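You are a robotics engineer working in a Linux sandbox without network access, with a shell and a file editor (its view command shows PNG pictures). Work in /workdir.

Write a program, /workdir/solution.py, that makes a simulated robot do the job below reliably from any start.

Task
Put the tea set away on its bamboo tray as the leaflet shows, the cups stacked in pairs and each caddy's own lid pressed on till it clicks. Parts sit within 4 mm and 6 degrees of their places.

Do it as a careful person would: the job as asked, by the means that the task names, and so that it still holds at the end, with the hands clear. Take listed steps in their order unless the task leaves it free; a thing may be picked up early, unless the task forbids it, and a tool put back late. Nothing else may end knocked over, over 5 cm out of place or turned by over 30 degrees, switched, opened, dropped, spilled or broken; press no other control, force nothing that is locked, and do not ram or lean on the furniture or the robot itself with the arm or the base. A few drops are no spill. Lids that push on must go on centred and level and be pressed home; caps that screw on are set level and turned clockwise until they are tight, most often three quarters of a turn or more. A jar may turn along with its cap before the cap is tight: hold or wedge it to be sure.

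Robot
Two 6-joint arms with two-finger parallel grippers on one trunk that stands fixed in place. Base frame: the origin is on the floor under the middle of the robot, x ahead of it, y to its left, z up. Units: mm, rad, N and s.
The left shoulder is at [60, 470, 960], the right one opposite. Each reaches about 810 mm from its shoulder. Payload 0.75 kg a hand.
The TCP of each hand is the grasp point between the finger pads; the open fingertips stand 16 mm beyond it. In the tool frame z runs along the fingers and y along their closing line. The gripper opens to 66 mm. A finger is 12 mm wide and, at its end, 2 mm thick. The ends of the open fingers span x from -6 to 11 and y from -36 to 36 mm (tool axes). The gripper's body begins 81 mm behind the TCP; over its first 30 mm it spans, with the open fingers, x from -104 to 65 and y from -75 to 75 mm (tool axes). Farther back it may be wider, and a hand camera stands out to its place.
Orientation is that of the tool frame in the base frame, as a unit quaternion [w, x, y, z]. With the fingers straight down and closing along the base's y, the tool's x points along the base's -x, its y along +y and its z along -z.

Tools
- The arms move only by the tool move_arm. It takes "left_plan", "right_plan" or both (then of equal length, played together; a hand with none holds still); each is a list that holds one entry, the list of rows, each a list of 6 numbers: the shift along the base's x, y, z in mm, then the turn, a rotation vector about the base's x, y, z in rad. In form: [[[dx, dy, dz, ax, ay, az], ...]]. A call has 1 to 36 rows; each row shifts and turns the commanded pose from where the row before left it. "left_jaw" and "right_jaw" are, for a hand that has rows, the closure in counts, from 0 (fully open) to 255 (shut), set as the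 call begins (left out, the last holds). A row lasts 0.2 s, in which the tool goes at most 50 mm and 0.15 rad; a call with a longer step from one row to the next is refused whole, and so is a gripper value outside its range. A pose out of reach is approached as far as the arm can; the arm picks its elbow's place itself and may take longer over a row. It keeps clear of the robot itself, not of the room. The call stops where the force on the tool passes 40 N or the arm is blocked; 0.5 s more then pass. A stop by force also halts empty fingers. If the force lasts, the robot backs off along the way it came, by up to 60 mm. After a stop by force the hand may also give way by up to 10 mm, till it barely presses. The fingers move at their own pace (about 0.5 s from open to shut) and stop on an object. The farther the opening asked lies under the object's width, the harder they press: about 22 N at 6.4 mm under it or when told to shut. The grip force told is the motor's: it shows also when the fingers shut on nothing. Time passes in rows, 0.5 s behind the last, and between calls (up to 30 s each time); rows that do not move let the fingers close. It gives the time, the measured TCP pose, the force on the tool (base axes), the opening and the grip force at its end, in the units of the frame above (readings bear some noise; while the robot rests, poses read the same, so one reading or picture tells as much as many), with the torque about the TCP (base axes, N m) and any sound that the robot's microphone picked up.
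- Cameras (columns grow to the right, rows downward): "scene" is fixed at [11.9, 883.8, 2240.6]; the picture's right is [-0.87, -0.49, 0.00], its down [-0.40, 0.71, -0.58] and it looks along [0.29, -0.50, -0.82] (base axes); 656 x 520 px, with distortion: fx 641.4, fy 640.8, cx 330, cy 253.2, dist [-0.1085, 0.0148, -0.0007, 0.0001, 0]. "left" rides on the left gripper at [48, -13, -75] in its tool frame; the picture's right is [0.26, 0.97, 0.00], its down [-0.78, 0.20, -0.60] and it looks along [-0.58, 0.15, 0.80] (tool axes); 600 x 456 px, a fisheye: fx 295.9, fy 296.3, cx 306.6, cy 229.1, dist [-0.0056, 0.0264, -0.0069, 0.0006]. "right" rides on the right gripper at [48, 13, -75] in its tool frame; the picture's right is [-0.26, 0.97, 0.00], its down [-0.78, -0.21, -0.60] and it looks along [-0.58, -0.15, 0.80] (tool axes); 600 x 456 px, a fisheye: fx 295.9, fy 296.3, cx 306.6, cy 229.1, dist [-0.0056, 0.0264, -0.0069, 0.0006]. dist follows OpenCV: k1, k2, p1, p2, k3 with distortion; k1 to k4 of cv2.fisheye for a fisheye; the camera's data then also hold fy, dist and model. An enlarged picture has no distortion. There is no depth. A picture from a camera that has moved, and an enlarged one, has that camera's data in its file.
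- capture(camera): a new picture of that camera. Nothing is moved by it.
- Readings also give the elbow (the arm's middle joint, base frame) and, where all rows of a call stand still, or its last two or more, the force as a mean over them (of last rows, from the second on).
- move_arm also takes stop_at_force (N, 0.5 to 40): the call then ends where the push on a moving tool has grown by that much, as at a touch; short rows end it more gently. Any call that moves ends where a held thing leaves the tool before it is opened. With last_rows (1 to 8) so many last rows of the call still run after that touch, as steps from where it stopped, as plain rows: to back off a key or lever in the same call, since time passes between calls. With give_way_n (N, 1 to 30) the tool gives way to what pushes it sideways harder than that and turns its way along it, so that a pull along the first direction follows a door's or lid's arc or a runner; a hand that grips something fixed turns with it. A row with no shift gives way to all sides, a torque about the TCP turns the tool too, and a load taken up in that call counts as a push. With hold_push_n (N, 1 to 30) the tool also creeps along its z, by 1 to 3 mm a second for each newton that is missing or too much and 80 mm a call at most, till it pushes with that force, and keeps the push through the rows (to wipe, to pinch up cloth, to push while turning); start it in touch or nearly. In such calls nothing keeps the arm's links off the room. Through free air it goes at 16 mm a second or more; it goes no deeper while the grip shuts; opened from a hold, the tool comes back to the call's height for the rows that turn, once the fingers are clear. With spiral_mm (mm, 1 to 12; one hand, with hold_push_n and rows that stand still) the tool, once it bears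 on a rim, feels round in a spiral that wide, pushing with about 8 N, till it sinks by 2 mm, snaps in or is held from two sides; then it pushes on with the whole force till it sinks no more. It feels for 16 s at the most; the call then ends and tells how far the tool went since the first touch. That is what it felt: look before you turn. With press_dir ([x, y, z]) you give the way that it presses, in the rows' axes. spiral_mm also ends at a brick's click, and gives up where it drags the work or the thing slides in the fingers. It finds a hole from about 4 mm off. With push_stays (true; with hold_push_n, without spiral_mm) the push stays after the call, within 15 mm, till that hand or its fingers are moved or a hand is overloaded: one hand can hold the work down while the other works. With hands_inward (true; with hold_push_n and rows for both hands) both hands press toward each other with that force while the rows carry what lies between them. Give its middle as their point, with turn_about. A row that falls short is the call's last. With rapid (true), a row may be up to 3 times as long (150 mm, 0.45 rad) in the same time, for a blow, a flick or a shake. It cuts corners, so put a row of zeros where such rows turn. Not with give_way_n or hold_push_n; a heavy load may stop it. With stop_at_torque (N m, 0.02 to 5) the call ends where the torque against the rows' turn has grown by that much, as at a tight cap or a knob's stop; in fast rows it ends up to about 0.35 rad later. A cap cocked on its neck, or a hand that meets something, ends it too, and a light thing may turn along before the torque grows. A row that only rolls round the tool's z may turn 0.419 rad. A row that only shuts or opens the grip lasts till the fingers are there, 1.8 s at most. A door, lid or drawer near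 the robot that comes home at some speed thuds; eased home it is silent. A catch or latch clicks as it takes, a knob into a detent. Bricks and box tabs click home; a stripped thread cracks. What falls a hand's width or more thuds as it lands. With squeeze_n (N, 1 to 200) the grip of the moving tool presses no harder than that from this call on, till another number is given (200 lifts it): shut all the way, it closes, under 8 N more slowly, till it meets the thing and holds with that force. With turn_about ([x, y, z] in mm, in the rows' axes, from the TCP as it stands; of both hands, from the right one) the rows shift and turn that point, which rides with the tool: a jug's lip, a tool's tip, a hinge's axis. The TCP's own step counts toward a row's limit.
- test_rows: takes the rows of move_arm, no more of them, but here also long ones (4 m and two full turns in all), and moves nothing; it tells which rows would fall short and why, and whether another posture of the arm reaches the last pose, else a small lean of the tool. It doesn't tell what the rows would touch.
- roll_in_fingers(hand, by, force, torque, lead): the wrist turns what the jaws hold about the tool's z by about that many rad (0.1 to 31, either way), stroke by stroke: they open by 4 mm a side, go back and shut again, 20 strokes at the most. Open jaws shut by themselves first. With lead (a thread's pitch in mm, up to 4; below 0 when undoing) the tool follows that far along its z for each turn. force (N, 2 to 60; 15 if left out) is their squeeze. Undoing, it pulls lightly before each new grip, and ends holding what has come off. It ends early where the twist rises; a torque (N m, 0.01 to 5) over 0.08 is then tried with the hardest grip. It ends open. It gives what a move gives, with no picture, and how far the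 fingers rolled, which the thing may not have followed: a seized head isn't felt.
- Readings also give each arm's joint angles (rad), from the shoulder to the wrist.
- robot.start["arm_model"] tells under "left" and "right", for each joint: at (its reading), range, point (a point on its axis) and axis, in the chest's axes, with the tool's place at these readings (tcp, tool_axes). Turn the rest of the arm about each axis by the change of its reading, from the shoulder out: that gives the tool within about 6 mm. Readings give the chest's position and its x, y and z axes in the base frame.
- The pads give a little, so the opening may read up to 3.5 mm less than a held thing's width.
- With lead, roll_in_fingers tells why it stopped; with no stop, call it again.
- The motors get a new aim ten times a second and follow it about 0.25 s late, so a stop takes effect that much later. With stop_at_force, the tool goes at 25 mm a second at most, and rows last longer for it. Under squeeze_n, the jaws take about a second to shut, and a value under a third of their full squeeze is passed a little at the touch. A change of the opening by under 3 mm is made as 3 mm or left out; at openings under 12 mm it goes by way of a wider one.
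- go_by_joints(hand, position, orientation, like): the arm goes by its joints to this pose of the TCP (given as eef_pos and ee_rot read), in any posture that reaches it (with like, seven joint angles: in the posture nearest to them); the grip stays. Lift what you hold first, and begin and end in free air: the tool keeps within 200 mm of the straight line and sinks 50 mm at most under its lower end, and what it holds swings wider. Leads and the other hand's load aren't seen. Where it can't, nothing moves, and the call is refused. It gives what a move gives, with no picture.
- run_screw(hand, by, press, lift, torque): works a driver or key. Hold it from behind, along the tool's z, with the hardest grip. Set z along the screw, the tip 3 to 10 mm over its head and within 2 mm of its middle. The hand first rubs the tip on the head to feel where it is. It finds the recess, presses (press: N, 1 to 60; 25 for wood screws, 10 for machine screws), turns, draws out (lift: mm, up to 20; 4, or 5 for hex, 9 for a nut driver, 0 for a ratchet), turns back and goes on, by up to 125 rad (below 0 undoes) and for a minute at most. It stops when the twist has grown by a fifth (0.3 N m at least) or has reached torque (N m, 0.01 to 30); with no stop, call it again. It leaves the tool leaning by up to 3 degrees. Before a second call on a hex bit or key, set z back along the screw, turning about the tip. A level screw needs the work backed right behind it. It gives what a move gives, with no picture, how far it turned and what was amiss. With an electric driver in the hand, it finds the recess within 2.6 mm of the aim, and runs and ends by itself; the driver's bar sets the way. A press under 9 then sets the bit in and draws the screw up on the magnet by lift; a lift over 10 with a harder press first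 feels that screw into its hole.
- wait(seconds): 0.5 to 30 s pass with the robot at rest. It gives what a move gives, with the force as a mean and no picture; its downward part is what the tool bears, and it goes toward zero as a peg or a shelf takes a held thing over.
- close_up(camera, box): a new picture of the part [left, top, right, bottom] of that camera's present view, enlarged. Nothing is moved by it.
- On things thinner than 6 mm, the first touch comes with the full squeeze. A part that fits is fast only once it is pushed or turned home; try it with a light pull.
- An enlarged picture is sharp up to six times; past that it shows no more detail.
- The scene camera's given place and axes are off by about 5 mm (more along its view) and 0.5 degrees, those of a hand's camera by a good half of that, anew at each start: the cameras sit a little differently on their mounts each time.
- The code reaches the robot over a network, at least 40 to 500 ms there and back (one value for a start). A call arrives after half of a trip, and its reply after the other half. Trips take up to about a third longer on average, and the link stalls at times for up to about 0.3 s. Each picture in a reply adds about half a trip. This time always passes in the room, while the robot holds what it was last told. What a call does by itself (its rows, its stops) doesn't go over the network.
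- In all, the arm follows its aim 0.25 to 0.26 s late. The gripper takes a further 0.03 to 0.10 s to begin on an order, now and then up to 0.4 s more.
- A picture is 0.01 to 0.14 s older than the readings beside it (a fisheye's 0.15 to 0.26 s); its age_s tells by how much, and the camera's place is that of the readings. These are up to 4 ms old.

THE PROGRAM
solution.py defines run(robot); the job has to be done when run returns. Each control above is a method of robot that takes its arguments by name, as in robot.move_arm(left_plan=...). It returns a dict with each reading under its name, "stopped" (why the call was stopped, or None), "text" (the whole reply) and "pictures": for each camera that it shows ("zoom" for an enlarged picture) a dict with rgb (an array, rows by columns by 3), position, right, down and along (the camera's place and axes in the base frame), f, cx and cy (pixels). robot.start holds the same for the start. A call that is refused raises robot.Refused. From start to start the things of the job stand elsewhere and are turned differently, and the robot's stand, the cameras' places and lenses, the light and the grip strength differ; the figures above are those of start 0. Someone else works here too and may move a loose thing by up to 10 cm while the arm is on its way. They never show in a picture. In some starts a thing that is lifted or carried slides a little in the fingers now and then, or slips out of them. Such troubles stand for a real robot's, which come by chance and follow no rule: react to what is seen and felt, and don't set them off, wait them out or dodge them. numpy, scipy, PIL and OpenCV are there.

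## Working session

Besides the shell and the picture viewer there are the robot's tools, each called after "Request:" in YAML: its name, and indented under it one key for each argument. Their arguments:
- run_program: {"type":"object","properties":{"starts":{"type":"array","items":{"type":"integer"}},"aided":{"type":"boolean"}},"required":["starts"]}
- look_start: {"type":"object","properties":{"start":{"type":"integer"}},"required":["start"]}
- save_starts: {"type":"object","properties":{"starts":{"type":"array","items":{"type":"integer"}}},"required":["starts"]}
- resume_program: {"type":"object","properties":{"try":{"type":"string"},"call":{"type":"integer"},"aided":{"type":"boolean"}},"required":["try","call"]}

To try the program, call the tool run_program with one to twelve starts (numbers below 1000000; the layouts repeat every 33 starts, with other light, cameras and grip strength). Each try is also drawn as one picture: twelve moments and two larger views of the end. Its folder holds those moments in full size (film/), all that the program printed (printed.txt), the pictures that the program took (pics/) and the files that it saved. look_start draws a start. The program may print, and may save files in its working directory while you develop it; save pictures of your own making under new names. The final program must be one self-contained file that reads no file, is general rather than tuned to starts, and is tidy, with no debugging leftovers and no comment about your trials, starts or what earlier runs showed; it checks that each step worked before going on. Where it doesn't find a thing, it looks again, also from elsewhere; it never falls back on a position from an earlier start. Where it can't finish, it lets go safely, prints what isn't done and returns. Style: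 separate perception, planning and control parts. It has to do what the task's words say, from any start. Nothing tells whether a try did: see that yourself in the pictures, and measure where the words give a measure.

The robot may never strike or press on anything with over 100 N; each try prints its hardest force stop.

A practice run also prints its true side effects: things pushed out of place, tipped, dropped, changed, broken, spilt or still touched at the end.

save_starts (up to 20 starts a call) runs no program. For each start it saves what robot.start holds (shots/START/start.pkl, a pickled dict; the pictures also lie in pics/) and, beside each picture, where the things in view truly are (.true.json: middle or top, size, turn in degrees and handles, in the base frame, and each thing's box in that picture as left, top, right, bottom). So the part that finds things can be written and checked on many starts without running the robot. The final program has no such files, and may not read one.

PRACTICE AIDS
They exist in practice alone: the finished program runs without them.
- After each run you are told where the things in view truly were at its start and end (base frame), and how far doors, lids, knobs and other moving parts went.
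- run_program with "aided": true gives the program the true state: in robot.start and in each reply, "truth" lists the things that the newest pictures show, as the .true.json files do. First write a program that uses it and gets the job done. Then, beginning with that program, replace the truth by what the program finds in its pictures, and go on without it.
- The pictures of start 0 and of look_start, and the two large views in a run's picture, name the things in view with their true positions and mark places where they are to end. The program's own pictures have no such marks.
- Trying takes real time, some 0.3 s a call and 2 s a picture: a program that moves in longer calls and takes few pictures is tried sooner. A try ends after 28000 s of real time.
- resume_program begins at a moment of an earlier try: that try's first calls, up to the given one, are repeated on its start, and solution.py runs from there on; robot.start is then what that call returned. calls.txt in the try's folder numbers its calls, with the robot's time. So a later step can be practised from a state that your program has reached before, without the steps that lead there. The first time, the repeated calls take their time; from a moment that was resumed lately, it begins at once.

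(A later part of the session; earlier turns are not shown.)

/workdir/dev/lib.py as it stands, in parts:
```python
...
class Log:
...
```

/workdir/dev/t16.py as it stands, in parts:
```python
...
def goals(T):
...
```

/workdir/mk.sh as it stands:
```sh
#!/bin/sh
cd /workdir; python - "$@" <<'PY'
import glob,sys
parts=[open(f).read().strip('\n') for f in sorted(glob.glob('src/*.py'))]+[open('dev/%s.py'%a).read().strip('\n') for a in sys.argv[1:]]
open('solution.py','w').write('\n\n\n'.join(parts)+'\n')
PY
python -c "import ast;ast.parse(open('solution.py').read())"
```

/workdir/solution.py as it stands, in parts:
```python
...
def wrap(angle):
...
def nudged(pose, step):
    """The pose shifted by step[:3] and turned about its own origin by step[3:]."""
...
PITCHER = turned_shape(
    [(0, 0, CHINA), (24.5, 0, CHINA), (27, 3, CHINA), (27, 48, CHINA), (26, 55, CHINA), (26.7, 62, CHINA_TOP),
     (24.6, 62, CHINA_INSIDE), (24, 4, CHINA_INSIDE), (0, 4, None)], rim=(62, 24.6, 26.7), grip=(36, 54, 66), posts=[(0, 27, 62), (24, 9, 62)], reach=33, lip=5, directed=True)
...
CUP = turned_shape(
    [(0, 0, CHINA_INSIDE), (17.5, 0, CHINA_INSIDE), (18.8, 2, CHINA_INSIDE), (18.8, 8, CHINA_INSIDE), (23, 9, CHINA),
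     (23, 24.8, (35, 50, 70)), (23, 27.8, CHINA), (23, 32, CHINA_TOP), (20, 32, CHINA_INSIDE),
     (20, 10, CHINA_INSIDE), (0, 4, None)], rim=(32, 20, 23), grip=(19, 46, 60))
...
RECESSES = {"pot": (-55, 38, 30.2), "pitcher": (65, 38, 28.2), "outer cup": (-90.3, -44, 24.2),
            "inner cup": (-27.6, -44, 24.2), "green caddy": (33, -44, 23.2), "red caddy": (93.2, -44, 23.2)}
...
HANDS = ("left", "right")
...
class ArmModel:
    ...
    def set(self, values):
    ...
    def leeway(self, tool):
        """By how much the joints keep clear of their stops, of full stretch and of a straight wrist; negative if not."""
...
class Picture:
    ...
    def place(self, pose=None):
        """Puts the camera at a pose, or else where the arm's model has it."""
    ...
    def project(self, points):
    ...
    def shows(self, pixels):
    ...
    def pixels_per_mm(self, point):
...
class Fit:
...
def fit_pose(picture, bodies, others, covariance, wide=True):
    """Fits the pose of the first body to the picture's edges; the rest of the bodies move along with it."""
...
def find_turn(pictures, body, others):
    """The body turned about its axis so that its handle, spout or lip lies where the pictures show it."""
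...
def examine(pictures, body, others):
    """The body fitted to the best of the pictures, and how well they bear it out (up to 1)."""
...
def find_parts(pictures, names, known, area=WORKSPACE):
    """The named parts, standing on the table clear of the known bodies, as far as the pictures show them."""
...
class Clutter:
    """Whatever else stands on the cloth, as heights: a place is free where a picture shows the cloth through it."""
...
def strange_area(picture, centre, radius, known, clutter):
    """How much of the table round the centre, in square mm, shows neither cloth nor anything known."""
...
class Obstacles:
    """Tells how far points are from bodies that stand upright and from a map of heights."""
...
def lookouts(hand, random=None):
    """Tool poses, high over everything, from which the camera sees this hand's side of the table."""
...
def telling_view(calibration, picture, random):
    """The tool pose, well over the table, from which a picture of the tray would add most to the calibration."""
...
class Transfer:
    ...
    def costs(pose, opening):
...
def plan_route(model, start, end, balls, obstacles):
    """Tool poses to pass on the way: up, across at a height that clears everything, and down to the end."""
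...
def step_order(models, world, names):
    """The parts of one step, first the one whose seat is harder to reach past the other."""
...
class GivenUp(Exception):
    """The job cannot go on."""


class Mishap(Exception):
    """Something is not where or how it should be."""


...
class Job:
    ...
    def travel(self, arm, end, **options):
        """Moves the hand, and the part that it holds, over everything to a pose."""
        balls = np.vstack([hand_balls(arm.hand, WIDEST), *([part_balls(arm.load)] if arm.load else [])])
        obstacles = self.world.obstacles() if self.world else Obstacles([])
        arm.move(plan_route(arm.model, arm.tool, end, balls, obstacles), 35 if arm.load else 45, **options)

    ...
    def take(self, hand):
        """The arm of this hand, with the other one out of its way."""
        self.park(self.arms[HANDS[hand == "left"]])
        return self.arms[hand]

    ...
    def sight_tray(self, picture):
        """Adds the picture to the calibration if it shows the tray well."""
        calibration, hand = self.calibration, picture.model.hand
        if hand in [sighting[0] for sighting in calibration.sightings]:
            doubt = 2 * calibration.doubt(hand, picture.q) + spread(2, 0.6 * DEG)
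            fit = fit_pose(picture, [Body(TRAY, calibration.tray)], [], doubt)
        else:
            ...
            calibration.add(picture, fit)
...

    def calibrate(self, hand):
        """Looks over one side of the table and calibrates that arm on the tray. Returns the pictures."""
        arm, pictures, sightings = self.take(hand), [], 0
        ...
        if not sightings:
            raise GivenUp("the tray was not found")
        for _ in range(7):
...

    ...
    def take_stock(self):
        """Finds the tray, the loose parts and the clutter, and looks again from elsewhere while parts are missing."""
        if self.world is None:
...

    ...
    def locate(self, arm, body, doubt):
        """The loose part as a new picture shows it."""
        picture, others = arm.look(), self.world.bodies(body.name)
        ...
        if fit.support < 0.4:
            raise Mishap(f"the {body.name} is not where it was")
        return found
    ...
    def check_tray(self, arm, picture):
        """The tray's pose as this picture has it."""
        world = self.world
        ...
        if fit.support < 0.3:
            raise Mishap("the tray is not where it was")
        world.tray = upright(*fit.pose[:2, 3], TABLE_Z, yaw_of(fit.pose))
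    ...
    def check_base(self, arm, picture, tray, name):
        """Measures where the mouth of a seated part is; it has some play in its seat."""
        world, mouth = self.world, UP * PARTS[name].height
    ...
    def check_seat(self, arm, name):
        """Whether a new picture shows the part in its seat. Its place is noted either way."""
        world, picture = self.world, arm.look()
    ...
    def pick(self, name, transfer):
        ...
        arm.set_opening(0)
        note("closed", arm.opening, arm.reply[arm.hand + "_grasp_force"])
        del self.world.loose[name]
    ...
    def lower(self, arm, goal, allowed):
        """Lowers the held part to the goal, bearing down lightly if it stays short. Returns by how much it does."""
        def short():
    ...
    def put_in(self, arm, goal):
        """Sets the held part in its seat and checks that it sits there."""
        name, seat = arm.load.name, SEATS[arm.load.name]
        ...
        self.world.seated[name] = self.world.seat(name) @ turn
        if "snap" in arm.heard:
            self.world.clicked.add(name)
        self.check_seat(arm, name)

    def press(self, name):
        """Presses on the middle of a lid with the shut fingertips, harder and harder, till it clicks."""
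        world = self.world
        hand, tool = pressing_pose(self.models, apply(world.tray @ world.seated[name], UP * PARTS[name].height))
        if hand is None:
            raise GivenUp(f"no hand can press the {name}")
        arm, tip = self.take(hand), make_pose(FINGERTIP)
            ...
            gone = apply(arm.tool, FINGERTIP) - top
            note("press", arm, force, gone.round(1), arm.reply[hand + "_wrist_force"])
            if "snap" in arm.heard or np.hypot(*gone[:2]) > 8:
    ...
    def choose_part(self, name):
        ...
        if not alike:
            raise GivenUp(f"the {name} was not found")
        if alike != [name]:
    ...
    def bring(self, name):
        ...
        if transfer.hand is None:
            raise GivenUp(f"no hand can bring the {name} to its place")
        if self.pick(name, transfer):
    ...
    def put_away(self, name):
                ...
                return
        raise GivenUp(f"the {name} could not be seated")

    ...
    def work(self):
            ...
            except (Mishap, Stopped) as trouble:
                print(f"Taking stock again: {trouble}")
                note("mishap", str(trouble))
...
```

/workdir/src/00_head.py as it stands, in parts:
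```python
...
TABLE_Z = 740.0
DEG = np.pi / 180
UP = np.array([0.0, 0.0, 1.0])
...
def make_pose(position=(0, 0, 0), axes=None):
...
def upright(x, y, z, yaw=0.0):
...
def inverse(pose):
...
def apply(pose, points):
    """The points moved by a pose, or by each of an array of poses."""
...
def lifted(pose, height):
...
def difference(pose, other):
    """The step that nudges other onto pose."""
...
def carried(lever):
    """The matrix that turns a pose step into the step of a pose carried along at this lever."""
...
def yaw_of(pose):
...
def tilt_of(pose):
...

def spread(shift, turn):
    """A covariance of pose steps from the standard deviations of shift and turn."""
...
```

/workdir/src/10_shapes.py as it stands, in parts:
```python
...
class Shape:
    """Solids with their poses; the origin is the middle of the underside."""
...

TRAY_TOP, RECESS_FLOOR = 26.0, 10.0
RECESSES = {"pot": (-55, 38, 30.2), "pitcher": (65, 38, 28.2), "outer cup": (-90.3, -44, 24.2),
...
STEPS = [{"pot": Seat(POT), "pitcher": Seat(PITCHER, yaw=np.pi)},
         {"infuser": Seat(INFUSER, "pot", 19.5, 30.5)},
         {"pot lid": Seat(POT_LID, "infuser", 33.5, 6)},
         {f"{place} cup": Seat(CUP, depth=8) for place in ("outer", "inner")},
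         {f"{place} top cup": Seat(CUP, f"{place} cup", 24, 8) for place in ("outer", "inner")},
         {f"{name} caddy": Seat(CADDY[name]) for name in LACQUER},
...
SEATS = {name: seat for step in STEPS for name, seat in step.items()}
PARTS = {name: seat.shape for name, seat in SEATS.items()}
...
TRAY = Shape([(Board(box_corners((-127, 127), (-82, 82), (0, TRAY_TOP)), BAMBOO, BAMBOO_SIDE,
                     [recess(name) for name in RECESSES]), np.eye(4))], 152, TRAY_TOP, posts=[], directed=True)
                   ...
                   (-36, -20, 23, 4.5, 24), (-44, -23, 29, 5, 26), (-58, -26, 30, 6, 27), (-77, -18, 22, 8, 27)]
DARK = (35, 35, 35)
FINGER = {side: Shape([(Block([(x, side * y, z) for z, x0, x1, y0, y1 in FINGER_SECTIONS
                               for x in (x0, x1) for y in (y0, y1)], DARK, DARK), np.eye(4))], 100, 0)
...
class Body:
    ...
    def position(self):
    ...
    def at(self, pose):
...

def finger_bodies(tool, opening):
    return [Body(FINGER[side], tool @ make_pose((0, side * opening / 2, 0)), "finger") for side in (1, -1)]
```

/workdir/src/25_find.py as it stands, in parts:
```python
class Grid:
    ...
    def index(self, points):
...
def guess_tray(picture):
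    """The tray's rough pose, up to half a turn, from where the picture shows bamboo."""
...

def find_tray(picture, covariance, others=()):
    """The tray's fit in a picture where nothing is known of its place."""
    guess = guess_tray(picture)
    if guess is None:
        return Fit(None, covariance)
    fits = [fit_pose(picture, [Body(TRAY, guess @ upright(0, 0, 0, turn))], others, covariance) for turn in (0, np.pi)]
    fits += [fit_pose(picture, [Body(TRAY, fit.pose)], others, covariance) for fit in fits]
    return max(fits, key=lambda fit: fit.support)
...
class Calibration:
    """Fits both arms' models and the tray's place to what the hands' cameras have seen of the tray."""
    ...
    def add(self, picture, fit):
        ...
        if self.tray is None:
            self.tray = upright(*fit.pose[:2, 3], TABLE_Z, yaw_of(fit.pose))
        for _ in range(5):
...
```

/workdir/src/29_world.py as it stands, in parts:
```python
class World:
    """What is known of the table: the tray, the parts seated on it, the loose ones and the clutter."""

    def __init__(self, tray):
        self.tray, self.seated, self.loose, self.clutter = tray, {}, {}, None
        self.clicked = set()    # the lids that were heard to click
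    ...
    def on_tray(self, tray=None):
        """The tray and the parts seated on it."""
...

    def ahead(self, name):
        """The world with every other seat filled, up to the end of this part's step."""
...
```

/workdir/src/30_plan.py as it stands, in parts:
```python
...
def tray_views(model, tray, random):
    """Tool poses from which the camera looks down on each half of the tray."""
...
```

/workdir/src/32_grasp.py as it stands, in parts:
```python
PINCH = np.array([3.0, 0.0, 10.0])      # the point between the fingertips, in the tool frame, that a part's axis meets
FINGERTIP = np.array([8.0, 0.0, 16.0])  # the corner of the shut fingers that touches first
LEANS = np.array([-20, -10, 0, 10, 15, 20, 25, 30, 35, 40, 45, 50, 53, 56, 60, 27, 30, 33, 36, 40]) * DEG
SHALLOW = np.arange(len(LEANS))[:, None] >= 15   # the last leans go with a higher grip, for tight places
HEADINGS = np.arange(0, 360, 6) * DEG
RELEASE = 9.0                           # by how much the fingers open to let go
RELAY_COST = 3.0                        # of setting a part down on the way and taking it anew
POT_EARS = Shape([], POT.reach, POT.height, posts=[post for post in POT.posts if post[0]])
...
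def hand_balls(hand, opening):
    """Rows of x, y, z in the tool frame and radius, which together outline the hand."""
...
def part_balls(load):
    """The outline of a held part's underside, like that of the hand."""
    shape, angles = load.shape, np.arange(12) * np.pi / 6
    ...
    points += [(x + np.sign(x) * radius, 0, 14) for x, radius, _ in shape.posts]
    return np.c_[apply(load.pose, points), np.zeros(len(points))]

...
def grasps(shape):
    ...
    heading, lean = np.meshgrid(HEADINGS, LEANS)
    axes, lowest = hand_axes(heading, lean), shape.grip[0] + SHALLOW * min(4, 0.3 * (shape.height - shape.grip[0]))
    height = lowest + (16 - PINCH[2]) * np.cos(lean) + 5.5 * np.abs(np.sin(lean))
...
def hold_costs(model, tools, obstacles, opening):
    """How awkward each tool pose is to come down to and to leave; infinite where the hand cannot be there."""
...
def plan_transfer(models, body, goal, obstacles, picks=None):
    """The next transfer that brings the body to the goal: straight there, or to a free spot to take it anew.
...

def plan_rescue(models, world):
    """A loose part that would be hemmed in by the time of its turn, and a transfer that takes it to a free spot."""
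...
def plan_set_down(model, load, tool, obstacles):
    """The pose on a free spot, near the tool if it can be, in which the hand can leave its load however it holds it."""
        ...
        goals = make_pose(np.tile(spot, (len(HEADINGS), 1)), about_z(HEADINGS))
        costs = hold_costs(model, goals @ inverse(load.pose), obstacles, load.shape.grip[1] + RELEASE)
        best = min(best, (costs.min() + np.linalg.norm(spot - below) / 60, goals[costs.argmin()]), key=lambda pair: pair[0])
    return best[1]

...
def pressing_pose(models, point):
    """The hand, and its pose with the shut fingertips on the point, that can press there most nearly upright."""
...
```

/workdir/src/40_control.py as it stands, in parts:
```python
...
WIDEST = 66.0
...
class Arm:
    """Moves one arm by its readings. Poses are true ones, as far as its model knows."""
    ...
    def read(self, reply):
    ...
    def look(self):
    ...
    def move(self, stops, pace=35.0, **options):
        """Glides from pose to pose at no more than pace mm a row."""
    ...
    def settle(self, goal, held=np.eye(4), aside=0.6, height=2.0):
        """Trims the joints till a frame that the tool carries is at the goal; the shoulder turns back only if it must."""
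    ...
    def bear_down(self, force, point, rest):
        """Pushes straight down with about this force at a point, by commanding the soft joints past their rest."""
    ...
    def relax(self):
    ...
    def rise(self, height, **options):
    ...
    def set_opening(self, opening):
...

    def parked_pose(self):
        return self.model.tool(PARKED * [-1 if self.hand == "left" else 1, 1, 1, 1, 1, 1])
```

```bash
cd /workdir && python - <<'E'
s=open('src/32_grasp.py').read()
s=s.replace("60, 27, 30, 33, 36, 40]) * DEG","60, 27, 31, 33, 35, 37, 40]) * DEG").replace("SHALLOW * min(4, 0.3 * (shape.height - shape.grip[0]))","SHALLOW * min(7, (shape.height - shape.grip[0]) / 2)")
open('src/32_grasp.py','w').write(s)

open('src/29_world.py','a').write('''

def fit_either(picture, guesses, others):
    """The fit from the first of some guesses, each a body and its covariance, unless a later one is clearly better."""
    fits = [fit_pose(picture, [body], others, covariance) for body, covariance in guesses]
    return max(fits, key=lambda fit: fit.support + 0.07 * (fit is fits[0]))


def turn_doubt(body, angle):
    """The covariance of a turn about the body's own axis, if that shows."""
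    axis = np.r_[0, 0, 0, body.pose[:3, 2]]
    return np.outer(axis, axis) * angle ** 2 * body.shape.directed


def fit_loose(picture, body, others, doubt):
    """The fit of a part that stands about where it was last seen."""
    level = tilt_of(body.pose) < 2 * DEG
    covariance = spread((doubt, doubt, 1.5), 0.01 if level else 0.05) + turn_doubt(body, 3 * DEG)
    if body.shape.directed and level and doubt > 3:
        body = find_turn([picture], body.at(fit_pose(picture, [body], others, covariance).pose), others)
    return fit_pose(picture, [body], others, covariance)


def fit_held(picture, load, others):
    """The fit of a part in the fingers; it may have slid down or swung about their closing line."""
    body = load.at(picture.tool @ load.pose)
    frame = carried(body.position - apply(picture.tool, PINCH)) @ np.kron(np.eye(2), picture.tool[:3, :3])
    snug, slack = (frame @ covariance @ frame.T + turn_doubt(body, 2 * DEG) for covariance in
                   (spread((2, 1.2, 2), (0.02, 0.05, 0.02)), spread((4, 1.2, 4), (0.02, 0.2, 0.02))))
    slid = [(body.at(lifted(body.pose, -slide)), slack) for slide in (0, 8, 16, 24)]
    return fit_either(picture, [(body, snug), *slid], others)


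def fit_seated(picture, body, others):
    """The fit of a part in its seat; it may be wedged there or stand on the rim."""
    snug, slack = (covariance + turn_doubt(body, 4 * DEG) for covariance in (spread(1.5, 0.02), spread(4, 0.15)))
    return fit_either(picture, [(body, snug), *((body.at(lifted(body.pose, rise)), slack) for rise in (3, 12))], others)


def sits_right(name, pose, seat):
    """Whether a part at this pose is in its seat, with something to spare."""
    miss = difference(pose, seat)
    return (np.hypot(*miss[:2]) < 3.5 and miss[2] < 3 + SEATS[name].pressed and tilt_of(pose) < 4.5 * DEG
            and (not PARTS[name].directed or abs(miss[5]) < 4 * DEG))


def align_on_tray(pictures, world):
    """Updates the tray's place. Returns the pictures that show it well, each put where it agrees with that place."""
    middle = world.tray[:3, 3]
    near = [picture for picture in pictures if picture.shows(picture.project(middle)) and picture.pixels_per_mm(middle) > 0.85]
    fits = {picture: fit_pose(picture, world.on_tray(), [], spread((5, 5, 2), (0.006, 0.006, 0.03))) for picture in near}
    note("align", [(round(fit.support, 2), fit.count) for fit in fits.values()])
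    fits = {picture: fit for picture, fit in fits.items() if fit.support > 0.42 and fit.count > 300}
    if fits:
        world.tray = levelled(max(fits.values(), key=lambda fit: fit.support * fit.count).pose)
    for picture, fit in fits.items():
        picture.place(world.tray @ inverse(fit.pose) @ picture.pose)
    return list(fits)


def review_seats(pictures, world):
    """Corrects what is held to be seated by what aligned pictures show, from the top of each stack."""
    def seen_in_seat(name):
        seat, others = world.seat(name), [body for body in world.on_tray() if body.name != name]
        body, score = examine(pictures, Body(PARTS[name], world.tray @ world.seated.get(name, seat)), others)
        note("review", name, name in world.seated, score, difference(inverse(world.tray) @ body.pose, seat))
        clear = score > (0.3 if name in world.seated else 0.45)
        return inverse(world.tray) @ body.pose if clear and sits_right(name, inverse(world.tray) @ body.pose, seat) else None

    for name in reversed(list(world.seated)):
        if all(SEATS[other].base != name for other in world.seated) and seen_in_seat(name) is None:
            del world.seated[name]
            world.clicked.discard(name)
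    for name, seat in SEATS.items():
        if name not in world.seated and seat.base in (None, *world.seated):
            pose = seen_in_seat(name)
            if pose is not None:
                world.seated[name] = pose
''')

s=open('src/00_head.py').read()
s=s.replace('''def spread(shift, turn):''','''def levelled(pose, z=TABLE_Z):
    """The pose set upright at this height."""
    return upright(*pose[:2, 3], z, yaw_of(pose))


def spread(shift, turn):''')
open('src/00_head.py','w').write(s)

s=open('src/25_find.py').read()
s=s.replace('''def find_tray(picture, covariance, others=()):
    """The tray's fit in a picture where nothing is known of its place."""
    guess = guess_tray(picture)
    if guess is None:
        return Fit(None, covariance)
    fits = [fit_pose(picture, [Body(TRAY, guess @ upright(0, 0, 0, turn))], others, covariance) for turn in (0, np.pi)]
    fits += [fit_pose(picture, [Body(TRAY, fit.pose)], others, covariance) for fit in fits]''','''def find_tray(picture, world):
    """The fit of the tray, with what is seated on it, where nothing is known of its place."""
    guess, covariance = guess_tray(picture), spread((10, 10, 25), 4 * DEG)
    if guess is None:
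        return Fit(None, covariance)
    fits = [fit_pose(picture, world.on_tray(guess @ upright(0, 0, 0, turn)), [], covariance) for turn in (0, np.pi)]
    fits += [fit_pose(picture, world.on_tray(fit.pose), [], covariance) for fit in fits]''')
s=s.replace("self.tray = upright(*fit.pose[:2, 3], TABLE_Z, yaw_of(fit.pose))","self.tray = levelled(fit.pose)")
open('src/25_find.py','w').write(s)

s=open('src/29_world.py').read()
s=s.replace("def __init__(self, tray):\n        self.tray, self.seated, self.loose, self.clutter = tray, {}, {}, None","def __init__(self, tray=None):\n        self.tray, self.seated, self.loose, self.clutter = tray, {}, {}, None")
open('src/29_world.py','w').write(s)

s=open('src/32_grasp.py').read()
a=s.index("PINCH = "); b=s.index("LEANS = ")
pinch=s[a:b]; s=s[:a]+s[b:]
open('src/32_grasp.py','w').write(s)
s=open('src/10_shapes.py').read()
s=s.replace('''DARK = (35, 35, 35)
''',pinch+'''DARK = (35, 35, 35)
''')
s=s.replace('''TRAY_TOP, RECESS_FLOOR =''','''STRANGER = Shape([], 45, 70)    # stands for something unknown

TRAY_TOP, RECESS_FLOOR =''')
open('src/10_shapes.py','w').write(s)
E
cat > src/50_task.py <<'E'
class GivenUp(Exception):
    """The job cannot go on."""


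class Mishap(Exception):
    """Something is not where or how it should be."""


def note(*values):
    pass


MOST_MISHAPS = 16
PRESS_FORCES = (6, 10, 14, 18, 22, 26, 30, 34)
STRANGE = 500       # so many square mm of something unknown beside a part or a free spot call for a new look


class Job:
    def __init__(self, robot):
        self.arms = {hand: Arm(robot, hand) for hand in HANDS}
        self.models = {hand: arm.model for hand, arm in self.arms.items()}
        self.calibration = Calibration(self.models)
        self.random = np.random.default_rng(0)
        self.world = World()
        self.doubted = set()    # the parts beside which something unknown was seen

    # Getting about

    def travel(self, arm, end, **options):
        """Moves the hand, and the part that it holds, over everything to a pose."""
        balls = np.vstack([hand_balls(arm.hand, WIDEST), *([part_balls(arm.load)] if arm.load else [])])
        obstacles = Obstacles([]) if self.world.tray is None else self.world.obstacles()
        arm.move(plan_route(arm.model, arm.tool, end, balls, obstacles), 35 if arm.load else 45, **options)

    def park(self, arm):
        if np.linalg.norm(arm.parked_pose()[:3, 3] - arm.tool[:3, 3]) > 40:
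            self.travel(arm, arm.parked_pose(), opening=WIDEST)

    def take(self, hand):
        """The arm of this hand, with the other one out of its way."""
        self.park(self.arms[HANDS[hand == "left"]])
        return self.arms[hand]

    # Taking stock

    def sight_tray(self, picture):
        """Adds the picture to the calibration if it shows the tray well."""
        calibration, hand = self.calibration, picture.model.hand
        if hand in [sighting[0] for sighting in calibration.sightings]:
            doubt = 2 * calibration.doubt(hand, picture.q) + spread(2, 0.6 * DEG)
            fit = fit_pose(picture, [Body(TRAY, calibration.tray)], [], doubt)
        else:
            fit = find_tray(picture, self.world)
        if fit.support > 0.72 and fit.count > 200:
            calibration.add(picture, fit)
            picture.place()
            return True
        return False

    def calibrate(self, hand):
        """Looks over one side of the table and calibrates that arm on the tray. Returns the pictures."""
        arm, pictures, sightings = self.take(hand), [], 0
        for random in (None, self.random, self.random):
            for tool in lookouts(hand, random) if not sightings else ():
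                arm.move([tool], 45)
                pictures.append(arm.look())
                sightings += self.sight_tray(pictures[-1])
        if not sightings:
            raise GivenUp("the tray was not found")
        for _ in range(7):
            tool = telling_view(self.calibration, pictures[-1], self.random)
            if tool is not None:
                arm.move([tool], 45)
                pictures.append(arm.look())
                self.sight_tray(pictures[-1])
        return pictures

    def look_around(self, everywhere):
        """Pictures of the tray from both hands, and of the whole table if asked."""
        pictures = []
        for hand in sorted(HANDS, key=lambda hand: -self.arms[hand].tool[0, 3]):
            arm = self.take(hand)
            for tool in tray_views(arm.model, self.world.tray, self.random) + lookouts(hand, self.random) * everywhere:
                self.travel(arm, tool, opening=WIDEST)
                pictures.append(arm.look())
        return pictures

    def review_tray(self, everywhere):
        """Finds the tray and what is seated on it anew. Returns the pictures."""
        world = self.world
        for _ in range(3):
            pictures = self.look_around(everywhere)
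            aligned = align_on_tray(pictures, world)
            if len(aligned) > 1:
                review_seats(aligned, world)
                return pictures
            fit = max((find_tray(picture, world) for picture in pictures), key=lambda fit: fit.support * (fit.count > 200))
            if fit.support > 0.42:
                world.tray = levelled(fit.pose)
        raise GivenUp("the tray was not found again")

    def take_stock(self):
        """Finds the tray, the loose parts and the clutter, and looks again from elsewhere while parts are missing."""
        world = self.world
        if world.tray is None:
            pictures = [picture for hand in HANDS[::-1] for picture in self.calibrate(hand)]
            for picture in pictures:
                picture.place()
            world.tray = self.calibration.tray
        else:
            pictures = self.review_tray(everywhere=True)
        for again in (True, True, False):
            wanted = [name for name in PARTS if name not in world.seated]
            world.loose, world.taken = find_parts(pictures, wanted, world.on_tray()), []
            world.clutter = Clutter(pictures, world.bodies())
            note("stock", pictures, world.bodies(), [name for name in wanted if name not in world.loose])
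            if len(world.loose) == len(wanted) or not again:
                break
            pictures += self.review_tray(everywhere=True)

    # Looking closely

    def locate(self, arm, body, doubt):
        """The loose part as a new picture shows it."""
        picture, others = arm.look(), self.world.bodies(body.name)
        fit = fit_loose(picture, body, others, doubt)
        found = body.at(fit.pose if tilt_of(body.pose) > 2 * DEG else levelled(fit.pose, fit.pose[2, 3]))
        strange = strange_area(picture, found.position, 70, [found, *others], self.world.clutter)
        note("locate", picture, [body.at(fit.pose)], others, fit, difference(found.pose, body.pose), strange)
        if fit.support < 0.36:
            raise Mishap(f"the {body.name} is not where it was")
        if strange > STRANGE and body.name not in self.doubted:
            self.doubted.add(body.name)
            raise Mishap(f"something new stands beside the {body.name}")
        return found

    def check_load(self, arm, picture):
        """Measures how the held part sits in the fingers. Returns by how much it has moved there."""
        if not arm.holds():
            raise Mishap(f"the {arm.load.name} is not in the fingers")
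        load, fit = arm.load, fit_held(picture, arm.load, self.world.bodies())
        note("in hand", picture, [load.at(fit.pose)], self.world.bodies(), fit, difference(fit.pose, picture.tool @ load.pose))
        if fit.support < 0.28:
            raise Mishap(f"the {load.name} has shifted in the fingers")
        arm.load = load.at(inverse(picture.tool) @ fit.pose)
        return np.linalg.norm(arm.load.position - load.position)

    def check_tray(self, arm, picture):
        """The tray's pose as this picture has it."""
        world = self.world
        others = [*world.loose.values(), *([arm.load.at(picture.tool @ arm.load.pose)] if arm.load else [])]
        doubt = 2 * self.calibration.doubt(arm.hand, picture.q) + spread((1.5, 1.5, 0.3), (0.001, 0.001, 0.01))
        fit = fit_pose(picture, world.on_tray(), others, doubt)
        note("tray", picture, world.on_tray(fit.pose), others, fit, difference(fit.pose, world.tray))
        if fit.support < 0.3:
            raise Mishap("the tray is not where it was")
        world.tray = levelled(fit.pose)
        return fit.pose

    def check_base(self, arm, picture, tray, name):
        """Measures where the mouth of a seated part is; it has some play in its seat."""
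        world, mouth = self.world, UP * PARTS[name].height
        others = [body for body in world.on_tray(tray) if body.name != name] + [arm.load.at(picture.tool @ arm.load.pose)]
        fit = fit_pose(picture, [Body(PARTS[name], tray @ world.seated[name], name)], others,
                       spread((1, 1, 0.2), (0.003, 0.003, 1e-4)))
        shift = (apply(inverse(tray) @ fit.pose, mouth) - apply(world.seated[name], mouth)) * [1, 1, 0]
        note("base", picture, [Body(PARTS[name], fit.pose, name)], others, fit, shift.round(1))
        if fit.support > 0.35 and fit.count > 40:
            world.seated[name] = make_pose(shift) @ world.seated[name]

    def check_seat(self, arm, name):
        """Whether a new picture shows the part in its seat. Its place is noted either way."""
        world, picture = self.world, arm.look()
        tray, seat = self.check_tray(arm, picture), world.seat(name)
        others = [body for body in world.on_tray(tray) if body.name != name]
        fit = fit_seated(picture, Body(PARTS[name], tray @ world.seated.pop(name), name), others)
        found = inverse(tray) @ fit.pose
        note("seated", picture, [Body(PARTS[name], fit.pose, name)], others, fit, difference(found, seat), tilt_of(found) / DEG)
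        if fit.support < 0.33:
            raise Mishap(f"the {name} does not show in its seat")
        if sits_right(name, found, seat):
            world.seated[name] = levelled(found, seat[2, 3])
        else:
            world.loose[name] = Body(PARTS[name], fit.pose, name)
        return name in world.seated

    # Handling

    def pick(self, name, transfer):
        """Grasps a part and lifts it. Returns whether it is held as the transfer was planned."""
        arm, planned = self.take(transfer.hand), self.world.loose[name]
        shape = planned.shape

        def grasp(body, height):
            return lifted(body.pose @ transfer.grasp, height)

        over = top_of(planned) - apply(grasp(planned, 0), FINGERTIP)[2] + 8
        self.travel(arm, grasp(planned, over + 35), opening=shape.grip[2])
        self.world.loose[name] = body = self.locate(arm, planned, 5)
        change = difference(body.pose, planned.pose)
        if np.hypot(*change[:2]) > 8 or abs(change[5]) > 8 * DEG:
            return False
        arm.move([grasp(body, over)], 15)
        arm.settle(grasp(body, over), aside=1.2, height=3)
        body = self.locate(arm, body, 2)
        arm.move([grasp(body, 2)], 8)
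        arm.settle(grasp(body, 0), aside=1.0, height=1.0)
        note("grasp", arm, difference(arm.tool, grasp(body, 0)))
        arm.grip(body)
        note("closed", arm.opening, arm.reply[arm.hand + "_grasp_force"])
        del self.world.loose[name]
        if not arm.holds():
            raise Mishap(f"the fingers did not close on the {name}")
        arm.rise(25 + max(0, body.position[2] - TABLE_Z > 5) * 15)
        if self.check_load(arm, arm.look()) > 7:
            self.set_aside(arm)
        return arm.load is not None

    def lower(self, arm, goal, allowed):
        """Lowers the held part to the goal, bearing down lightly if it stays short. Returns by how much it does."""
        def short():
            return difference(arm.tool @ arm.load.pose, goal)[2]

        arm.move([lifted(goal @ inverse(arm.load.pose), -0.5)], 5, free=False)
        note("lowered", arm, difference(arm.tool @ arm.load.pose, goal))
        for force in (2, 4, 6):
            if short() > allowed:
                arm.bear_down(force, apply(arm.tool, arm.load.position), arm.q)
                note("borne", arm, force, difference(arm.tool @ arm.load.pose, goal))
        arm.relax()
        return short()

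    def let_go(self, arm):
        """Opens the fingers and lifts them clear of the part."""
        body, arm.load = arm.load.at(arm.tool @ arm.load.pose), None
        arm.set_opening(body.shape.grip[1] + RELEASE)
        arm.rise(max(top_of(body) - apply(arm.tool, FINGERTIP)[2], 0) + 25)

    def put_down(self, arm, goal, careful=True):
        """Sets the held part on the table. Returns False if the spot turns out not to be free."""
        world = self.world
        if np.linalg.norm(apply(arm.tool, arm.load.position)[:2] - goal[:2, 3]) > 15:
            self.travel(arm, lifted(goal @ inverse(arm.load.pose), 65))
            picture = arm.look()
            known = [arm.load.at(picture.tool @ arm.load.pose), *world.bodies()]
            strange = strange_area(picture, goal[:3, 3], 50, known, world.clutter)
            note("spot", picture, known[:1], known[1:], strange)
            if strange > STRANGE and len(world.taken) < 3:
                world.taken.append(Body(STRANGER, goal))
                return False
            if careful:
                self.check_load(arm, picture)
        arm.move([lifted(goal @ inverse(arm.load.pose), 12)], 12)
        if careful:
            self.check_load(arm, arm.look())
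        self.lower(arm, lifted(goal, -0.5), 2.5)
        body = arm.load.at(levelled(arm.tool @ arm.load.pose))
        self.let_go(arm)
        if careful:
            world.loose[body.name] = self.locate(arm, body, 2)
        return True

    def set_aside(self, arm, careful=True):
        """Sets the held part down on the nearest free spot."""
        while arm.load:
            goal = plan_set_down(arm.model, arm.load, arm.tool, self.world.obstacles())
            note("aside", arm.load.name, None if goal is None else goal[:3, 3].round())
            if goal is None:
                raise GivenUp(f"there is no room to set the {arm.load.name} down")
            self.put_down(arm, goal, careful)

    def aim(self, arm, turn):
        """The pose at which the held part belongs, from a picture that shows it together with its seat."""
        picture, base = arm.look(), SEATS[arm.load.name].base
        self.check_load(arm, picture)
        tray = self.check_tray(arm, picture)
        if base:
            self.check_base(arm, picture, tray, base)
        goal = tray @ self.world.seat(arm.load.name) @ turn
        if arm.model.leeway(goal @ inverse(arm.load.pose)) < -0.04:
            raise Mishap(f"the {arm.load.name} has shifted too far to reach its seat")
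        return goal

    def insert(self, arm, turn):
        """Lowers the held part into its seat; where it meets the rim or sticks, lifts it and aims anew."""
        name, seat = arm.load.name, SEATS[arm.load.name]
        for attempt in range(9):
            goal = self.aim(arm, turn)
            aside = 1.0 * (attempt > 3) * np.array([np.cos(2.4 * attempt), np.sin(2.4 * attempt), 0])
            mouth = make_pose(aside + seat.depth * UP) @ goal
            gap = 3 if attempt else 12
            arm.move([lifted(mouth @ inverse(arm.load.pose), gap + 1)], 6)
            arm.settle(lifted(mouth, gap), arm.load.pose, 0.5 if attempt else 1.0, 1.5 if attempt else 2.5)
            miss = difference(arm.tool @ arm.load.pose, lifted(mouth, gap))
            note("hover", arm, miss)
            if miss[2] > 5:
                raise Mishap(f"something is in the way of the {name}")
            if attempt:
                arm.move([lifted(mouth @ inverse(arm.load.pose), -6)], 3, free=False)
                miss = difference(arm.tool @ arm.load.pose, mouth)
                note("entered", arm, miss)
                if miss[2] < -2.5 and self.lower(arm, goal, 2.5 + seat.pressed) < 4.5 + seat.pressed:
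                    return
                arm.move([lifted(mouth @ inverse(arm.load.pose), 14)], 5, free=False)
        raise Mishap(f"the {name} does not go into its seat")

    def put_in(self, arm, goal):
        """Sets the held part in its seat and checks that it sits there."""
        name, seat = arm.load.name, SEATS[arm.load.name]
        turn = upright(0, 0, 0, (yaw_of(goal) - yaw_of(self.world.tray @ self.world.seat(name))) * (not seat.shape.directed))
        self.travel(arm, lifted(goal @ inverse(arm.load.pose), seat.depth + 30))
        arm.heard = ""
        self.insert(arm, turn)
        self.let_go(arm)
        self.world.seated[name] = self.world.seat(name) @ turn
        if self.check_seat(arm, name) and "snap" in arm.heard:
            self.world.clicked.add(name)

    def press(self, name):
        """Presses on the middle of a lid with the shut fingertips, harder and harder, till it clicks."""
        world = self.world
        hand, tool = pressing_pose(self.models, apply(world.tray @ world.seated[name], UP * PARTS[name].height))
        if hand is None:
            raise GivenUp(f"no hand can press the {name}")
        arm, tip = self.take(hand), make_pose(FINGERTIP)
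        self.travel(arm, lifted(tool, 30), opening=50)
        if not self.check_seat(arm, name):
            return
        top = apply(self.check_tray(arm, arm.look()) @ world.seated[name], UP * PARTS[name].height)
        touch = make_pose(top, tool[:3, :3])
        arm.move([lifted(touch @ inverse(tip), 9)], 5, opening=0)
        arm.settle(lifted(touch, 8), tip, 1.0)
        arm.move([lifted(touch @ inverse(tip), -2)], 3, free=False)
        rest, point, arm.heard = arm.q, apply(arm.tool, FINGERTIP), ""
        for force in PRESS_FORCES:
            arm.bear_down(force, point, rest)
            gone = apply(arm.tool, FINGERTIP) - top
            note("press", arm, force, gone.round(1), arm.reply[hand + "_wrist_force"])
            if "snap" in arm.heard or np.hypot(*gone[:2]) > 8:
                break
        arm.relax()
        arm.rise(35)
        arm.set_opening(50)
        if self.check_seat(arm, name) and "snap" in arm.heard:
            world.clicked.add(name)

    # The job

    def carry_out(self, name, transfer):
        note("plan", name, transfer)
        if transfer.hand is None:
            raise GivenUp(f"no hand can bring the {name} to its place")
        arm = self.arms[transfer.hand]
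        if not self.pick(name, transfer):
            return
        if transfer.goal[2, 3] > TABLE_Z + 5:
            self.put_in(arm, transfer.goal)
        elif not self.put_down(arm, transfer.goal):
            self.set_aside(arm)

    def make_room(self):
        """Moves the parts that no hand would get at once the tray fills up."""
        for _ in range(4):
            name, transfer = plan_rescue(self.models, self.world)
            if name is None:
                return
            self.carry_out(name, transfer)

    def put_away(self, name):
        world = self.world
        for _ in range(8):
            if name not in world.seated:
                if all(body.shape is not PARTS[name] for body in world.loose.values()):
                    raise GivenUp(f"the {name} was not found")
                self.carry_out(name, choose_transfer(self.models, world, name))
            elif world.undone([name]):
                self.press(name)
            if not world.undone([name]):
                return
        raise GivenUp(f"the {name} could not be seated")

    def free_hands(self):
        """Sets down what is still held, opens the fingers and raises the hands."""
        for arm in self.arms.values():
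            if arm.tool[2, 3] < TABLE_Z + 150 or arm.load:
                arm.relax()
                if arm.load and not arm.holds():
                    shape, arm.load = arm.load.shape, None
                    arm.set_opening(max(shape.grip[2], arm.opening))
                arm.rise(45)
                self.set_aside(arm, careful=False)

    def work(self):
        for mishaps in range(MOST_MISHAPS):
            try:
                if mishaps:
                    self.free_hands()
                self.take_stock()
                self.make_room()
                for step in STEPS:
                    for name in step_order(self.models, self.world, self.world.undone(step)):
                        self.put_away(name)
                self.review_tray(everywhere=False)
                if not self.world.undone():
                    return
            except (Mishap, Stopped) as trouble:
                print(f"Taking stock again: {trouble}")
                note("mishap", str(trouble))
        raise GivenUp("too much went wrong")

    def withdraw(self):
        """Leaves nothing in the fingers and takes both hands out of the way."""
        for _ in range(3):
            try:
                self.free_hands()
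                for arm in self.arms.values():
                    self.park(arm)
                return
            except (Mishap, Stopped, GivenUp) as trouble:
                print(f"While withdrawing: {trouble}")


def run(robot):
    job = Job(robot)
    try:
        job.work()
    except (GivenUp, robot.Refused) as reason:
        print(f"Giving up: {reason}")
    job.withdraw()
    undone = job.world.undone()
    print(f"Not done: {', '.join(undone)}" if undone else "The tea set is put away.")
E
python - <<'E'
s=open('/workdir/src/40_control.py').read()
s=s.replace('''    def parked_pose(self):''','''    def grip(self, body):
        """Shuts the fingers on a body, which centres it between them."""
        self.load = body.at(inverse(self.tool) @ body.pose)
        self.load.pose[1, 3] -= (self.load.position + self.load.pose[:3, 2] * body.shape.grip[0])[1]
        self.set_opening(0)

    def holds(self):
        """Whether the fingers stand as far apart as the load is wide."""
        return abs(self.opening - self.load.shape.grip[1] + 1.5) < 4

    def parked_pose(self):''')
open('/workdir/src/40_control.py','w').write(s)
s=open('/workdir/src/10_shapes.py').read()
s=s.replace('''def finger_bodies(''','''def top_of(body):
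    """The height of the body's highest point, however it is tilted."""
    rising = body.pose[2, 2]
    return body.position[2] + max(rising, 0) * body.shape.height + np.sqrt(max(1 - rising ** 2, 0)) * body.shape.radius


def finger_bodies(''')
open('/workdir/src/10_shapes.py','w').write(s)
s=open('/workdir/src/32_grasp.py').read()
s=s.replace('''def plan_rescue(''','''def choose_transfer(models, world, name):
    """The next transfer toward a seat. Of several loose parts that fit it, the easiest is given its name."""
    goal = world.tray @ world.seat(name)
    transfers = {other: plan_transfer(models, body, goal, world.obstacles(other))
                 for other, body in world.loose.items() if body.shape is PARTS[name]}
    best = min(transfers, key=lambda other: transfers[other].cost)
    world.swap_names(name, best)
    return transfers[best]


def plan_rescue(''')
s=s.replace("    return np.c_[apply(load.pose, points), np.zeros(len(points))]","    return np.c_[apply(load.pose, np.array(points) - SLIDE * UP), np.zeros(len(points))]")
s=s.replace('''"""The outline of a held part's underside, like that of the hand."""''','''"""The outline of a held part's underside, like that of the hand, allowing for it to slide down."""''')
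s=s.replace('''RELAY_COST = 3.0 ''','''SLIDE = 12.0                            # by how much a carried part may slide down unnoticed
RELAY_COST = 3.0 ''')
open('/workdir/src/32_grasp.py','w').write(s)
s=open('/workdir/src/29_world.py').read()
s=s.replace('''    def ahead(self, name):''','''    def swap_names(self, name, other):
        """Lets two loose parts of one shape trade names; one of the two may be missing."""
        renamed = {name: other, other: name}
        bodies = [Body(body.shape, body.pose, renamed.get(body.name, body.name)) for body in self.loose.values()]
        self.loose = {body.name: body for body in bodies}

    def ahead(self, name):''')
open('/workdir/src/29_world.py','w').write(s)
s=open('/workdir/src/50_task.py').read()
s=s.replace("arm.rise(25 + max(0, body.position[2] - TABLE_Z > 5) * 15)","arm.rise(25 if body.position[2] < TABLE_Z + 5 else 40)")
open('/workdir/src/50_task.py','w').write(s)
E
./mk.sh h && python -m pyflakes solution.py 2>&1 | head
```

```text
python3.13: No module named pyflakes
```

```bash
cd /workdir && python - <<'E'
s=open('src/50_task.py').read()
s=s.replace('''        if np.linalg.norm(apply(arm.tool, arm.load.position)[:2] - goal[:2, 3]) > 15:
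''','''        if np.linalg.norm(difference(goal, arm.tool @ arm.load.pose) * [1, 1, 0, 0, 0, 60]) > 15:
''')
s=s.replace('''            world.clutter = Clutter(pictures, world.bodies())
''','''            world.clutter = Clutter(pictures, world.bodies())
            world.clicked -= set(world.loose)
''')
s=s.replace('''        if sits_right(name, found, seat):
            world.seated''','''        if name in world.clicked or sits_right(name, found, seat):
            world.seated''')
s=s.replace('''        if self.check_seat(arm, name) and "snap" in arm.heard:
            self.world.clicked.add(name)
''','''        if seat.pressed and "snap" in arm.heard:
            self.world.clicked.add(name)
        self.check_seat(arm, name)
''')
s=s.replace('''        arm.relax()
        arm.rise(35)
        arm.set_opening(50)
        if self.check_seat(arm, name) and "snap" in arm.heard:
            world.clicked.add(name)
''','''        if "snap" in arm.heard:
            world.clicked.add(name)
        arm.relax()
        arm.rise(35)
        arm.set_opening(50)
        self.check_seat(arm, name)
''')
open('src/50_task.py','w').write(s)
s=open('src/29_world.py').read()
s=s.replace('''            world.clicked.discard(name)
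''','')
open('src/29_world.py','w').write(s)
s=open('src/32_grasp.py').read()
s=s.replace('''        costs = hold_costs(model, goals @ inverse(load.pose), obstacles, load.shape.grip[1] + RELEASE)
        best = min(best, (costs.min() + np.linalg.norm(spot - below) / 60, goals[costs.argmin()]), key=lambda pair: pair[0])
''','''        costs = (hold_costs(model, goals @ inverse(load.pose), obstacles, load.shape.grip[1] + RELEASE)
                 + np.linalg.norm(spot - below) / 60 + np.abs(wrap(HEADINGS - yaw_of(tool @ load.pose))))
        best = min(best, (costs.min(), goals[costs.argmin()]), key=lambda pair: pair[0])
''')
open('src/32_grasp.py','w').write(s)
E
./mk.sh h; cat > dev/t44.py <<'E'
exec(open('/workdir/dev/lib.py').read())
import builtins,ast,symtable
src=open('/workdir/solution.py').read(); g={}; exec(src,g)
def walk(t):
    for s in t.get_symbols():
        if s.is_global() and s.is_referenced() and s.get_name() not in g and not hasattr(builtins,s.get_name()): print('UNDEFINED',s.get_name(),'in',t.get_name())
    for c in t.get_children(): walk(c)
walk(symtable.symtable(src,'s','exec'))
L=Log('017_start3'); v=L[24]; p=v[0]; load=Body(PITCHER,inverse(p.tool)@nudged(v[1][0].pose,-L.log[24][2][4]))
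t=time.time(); f=fit_held(p,load,v[2]); print(f.support,difference(f.pose,p.tool@load.pose)*[1,1,1,57,57,57],f.pose[2,3],time.time()-t)
L=Log('017_start8'); v=L[125]; tr=L[124][1][0].pose; f=fit_seated(v[0],Body(CUP,tr@upright(*RECESSES['inner cup'][:2],10)),v[2]); print(f.support,tilt_of(f.pose)/DEG)
E
python dev/t44.py
```

```text
UNDEFINED name in top
UNDEFINED side in top
UNDEFINED top in top
UNDEFINED place in top
UNDEFINED step in top
UNDEFINED seat in top
UNDEFINED z in top
UNDEFINED x0 in top
UNDEFINED x1 in top
UNDEFINED y0 in top
UNDEFINED y1 in top
UNDEFINED x in top
UNDEFINED y in top
UNDEFINED post in top
0.6904216874418769 [  0.38  -0.16 -23.35   1.5    0.56   2.08] 745.8230579702791 0.45153188705444336
0.7803194626825372 10.29646614280015
```

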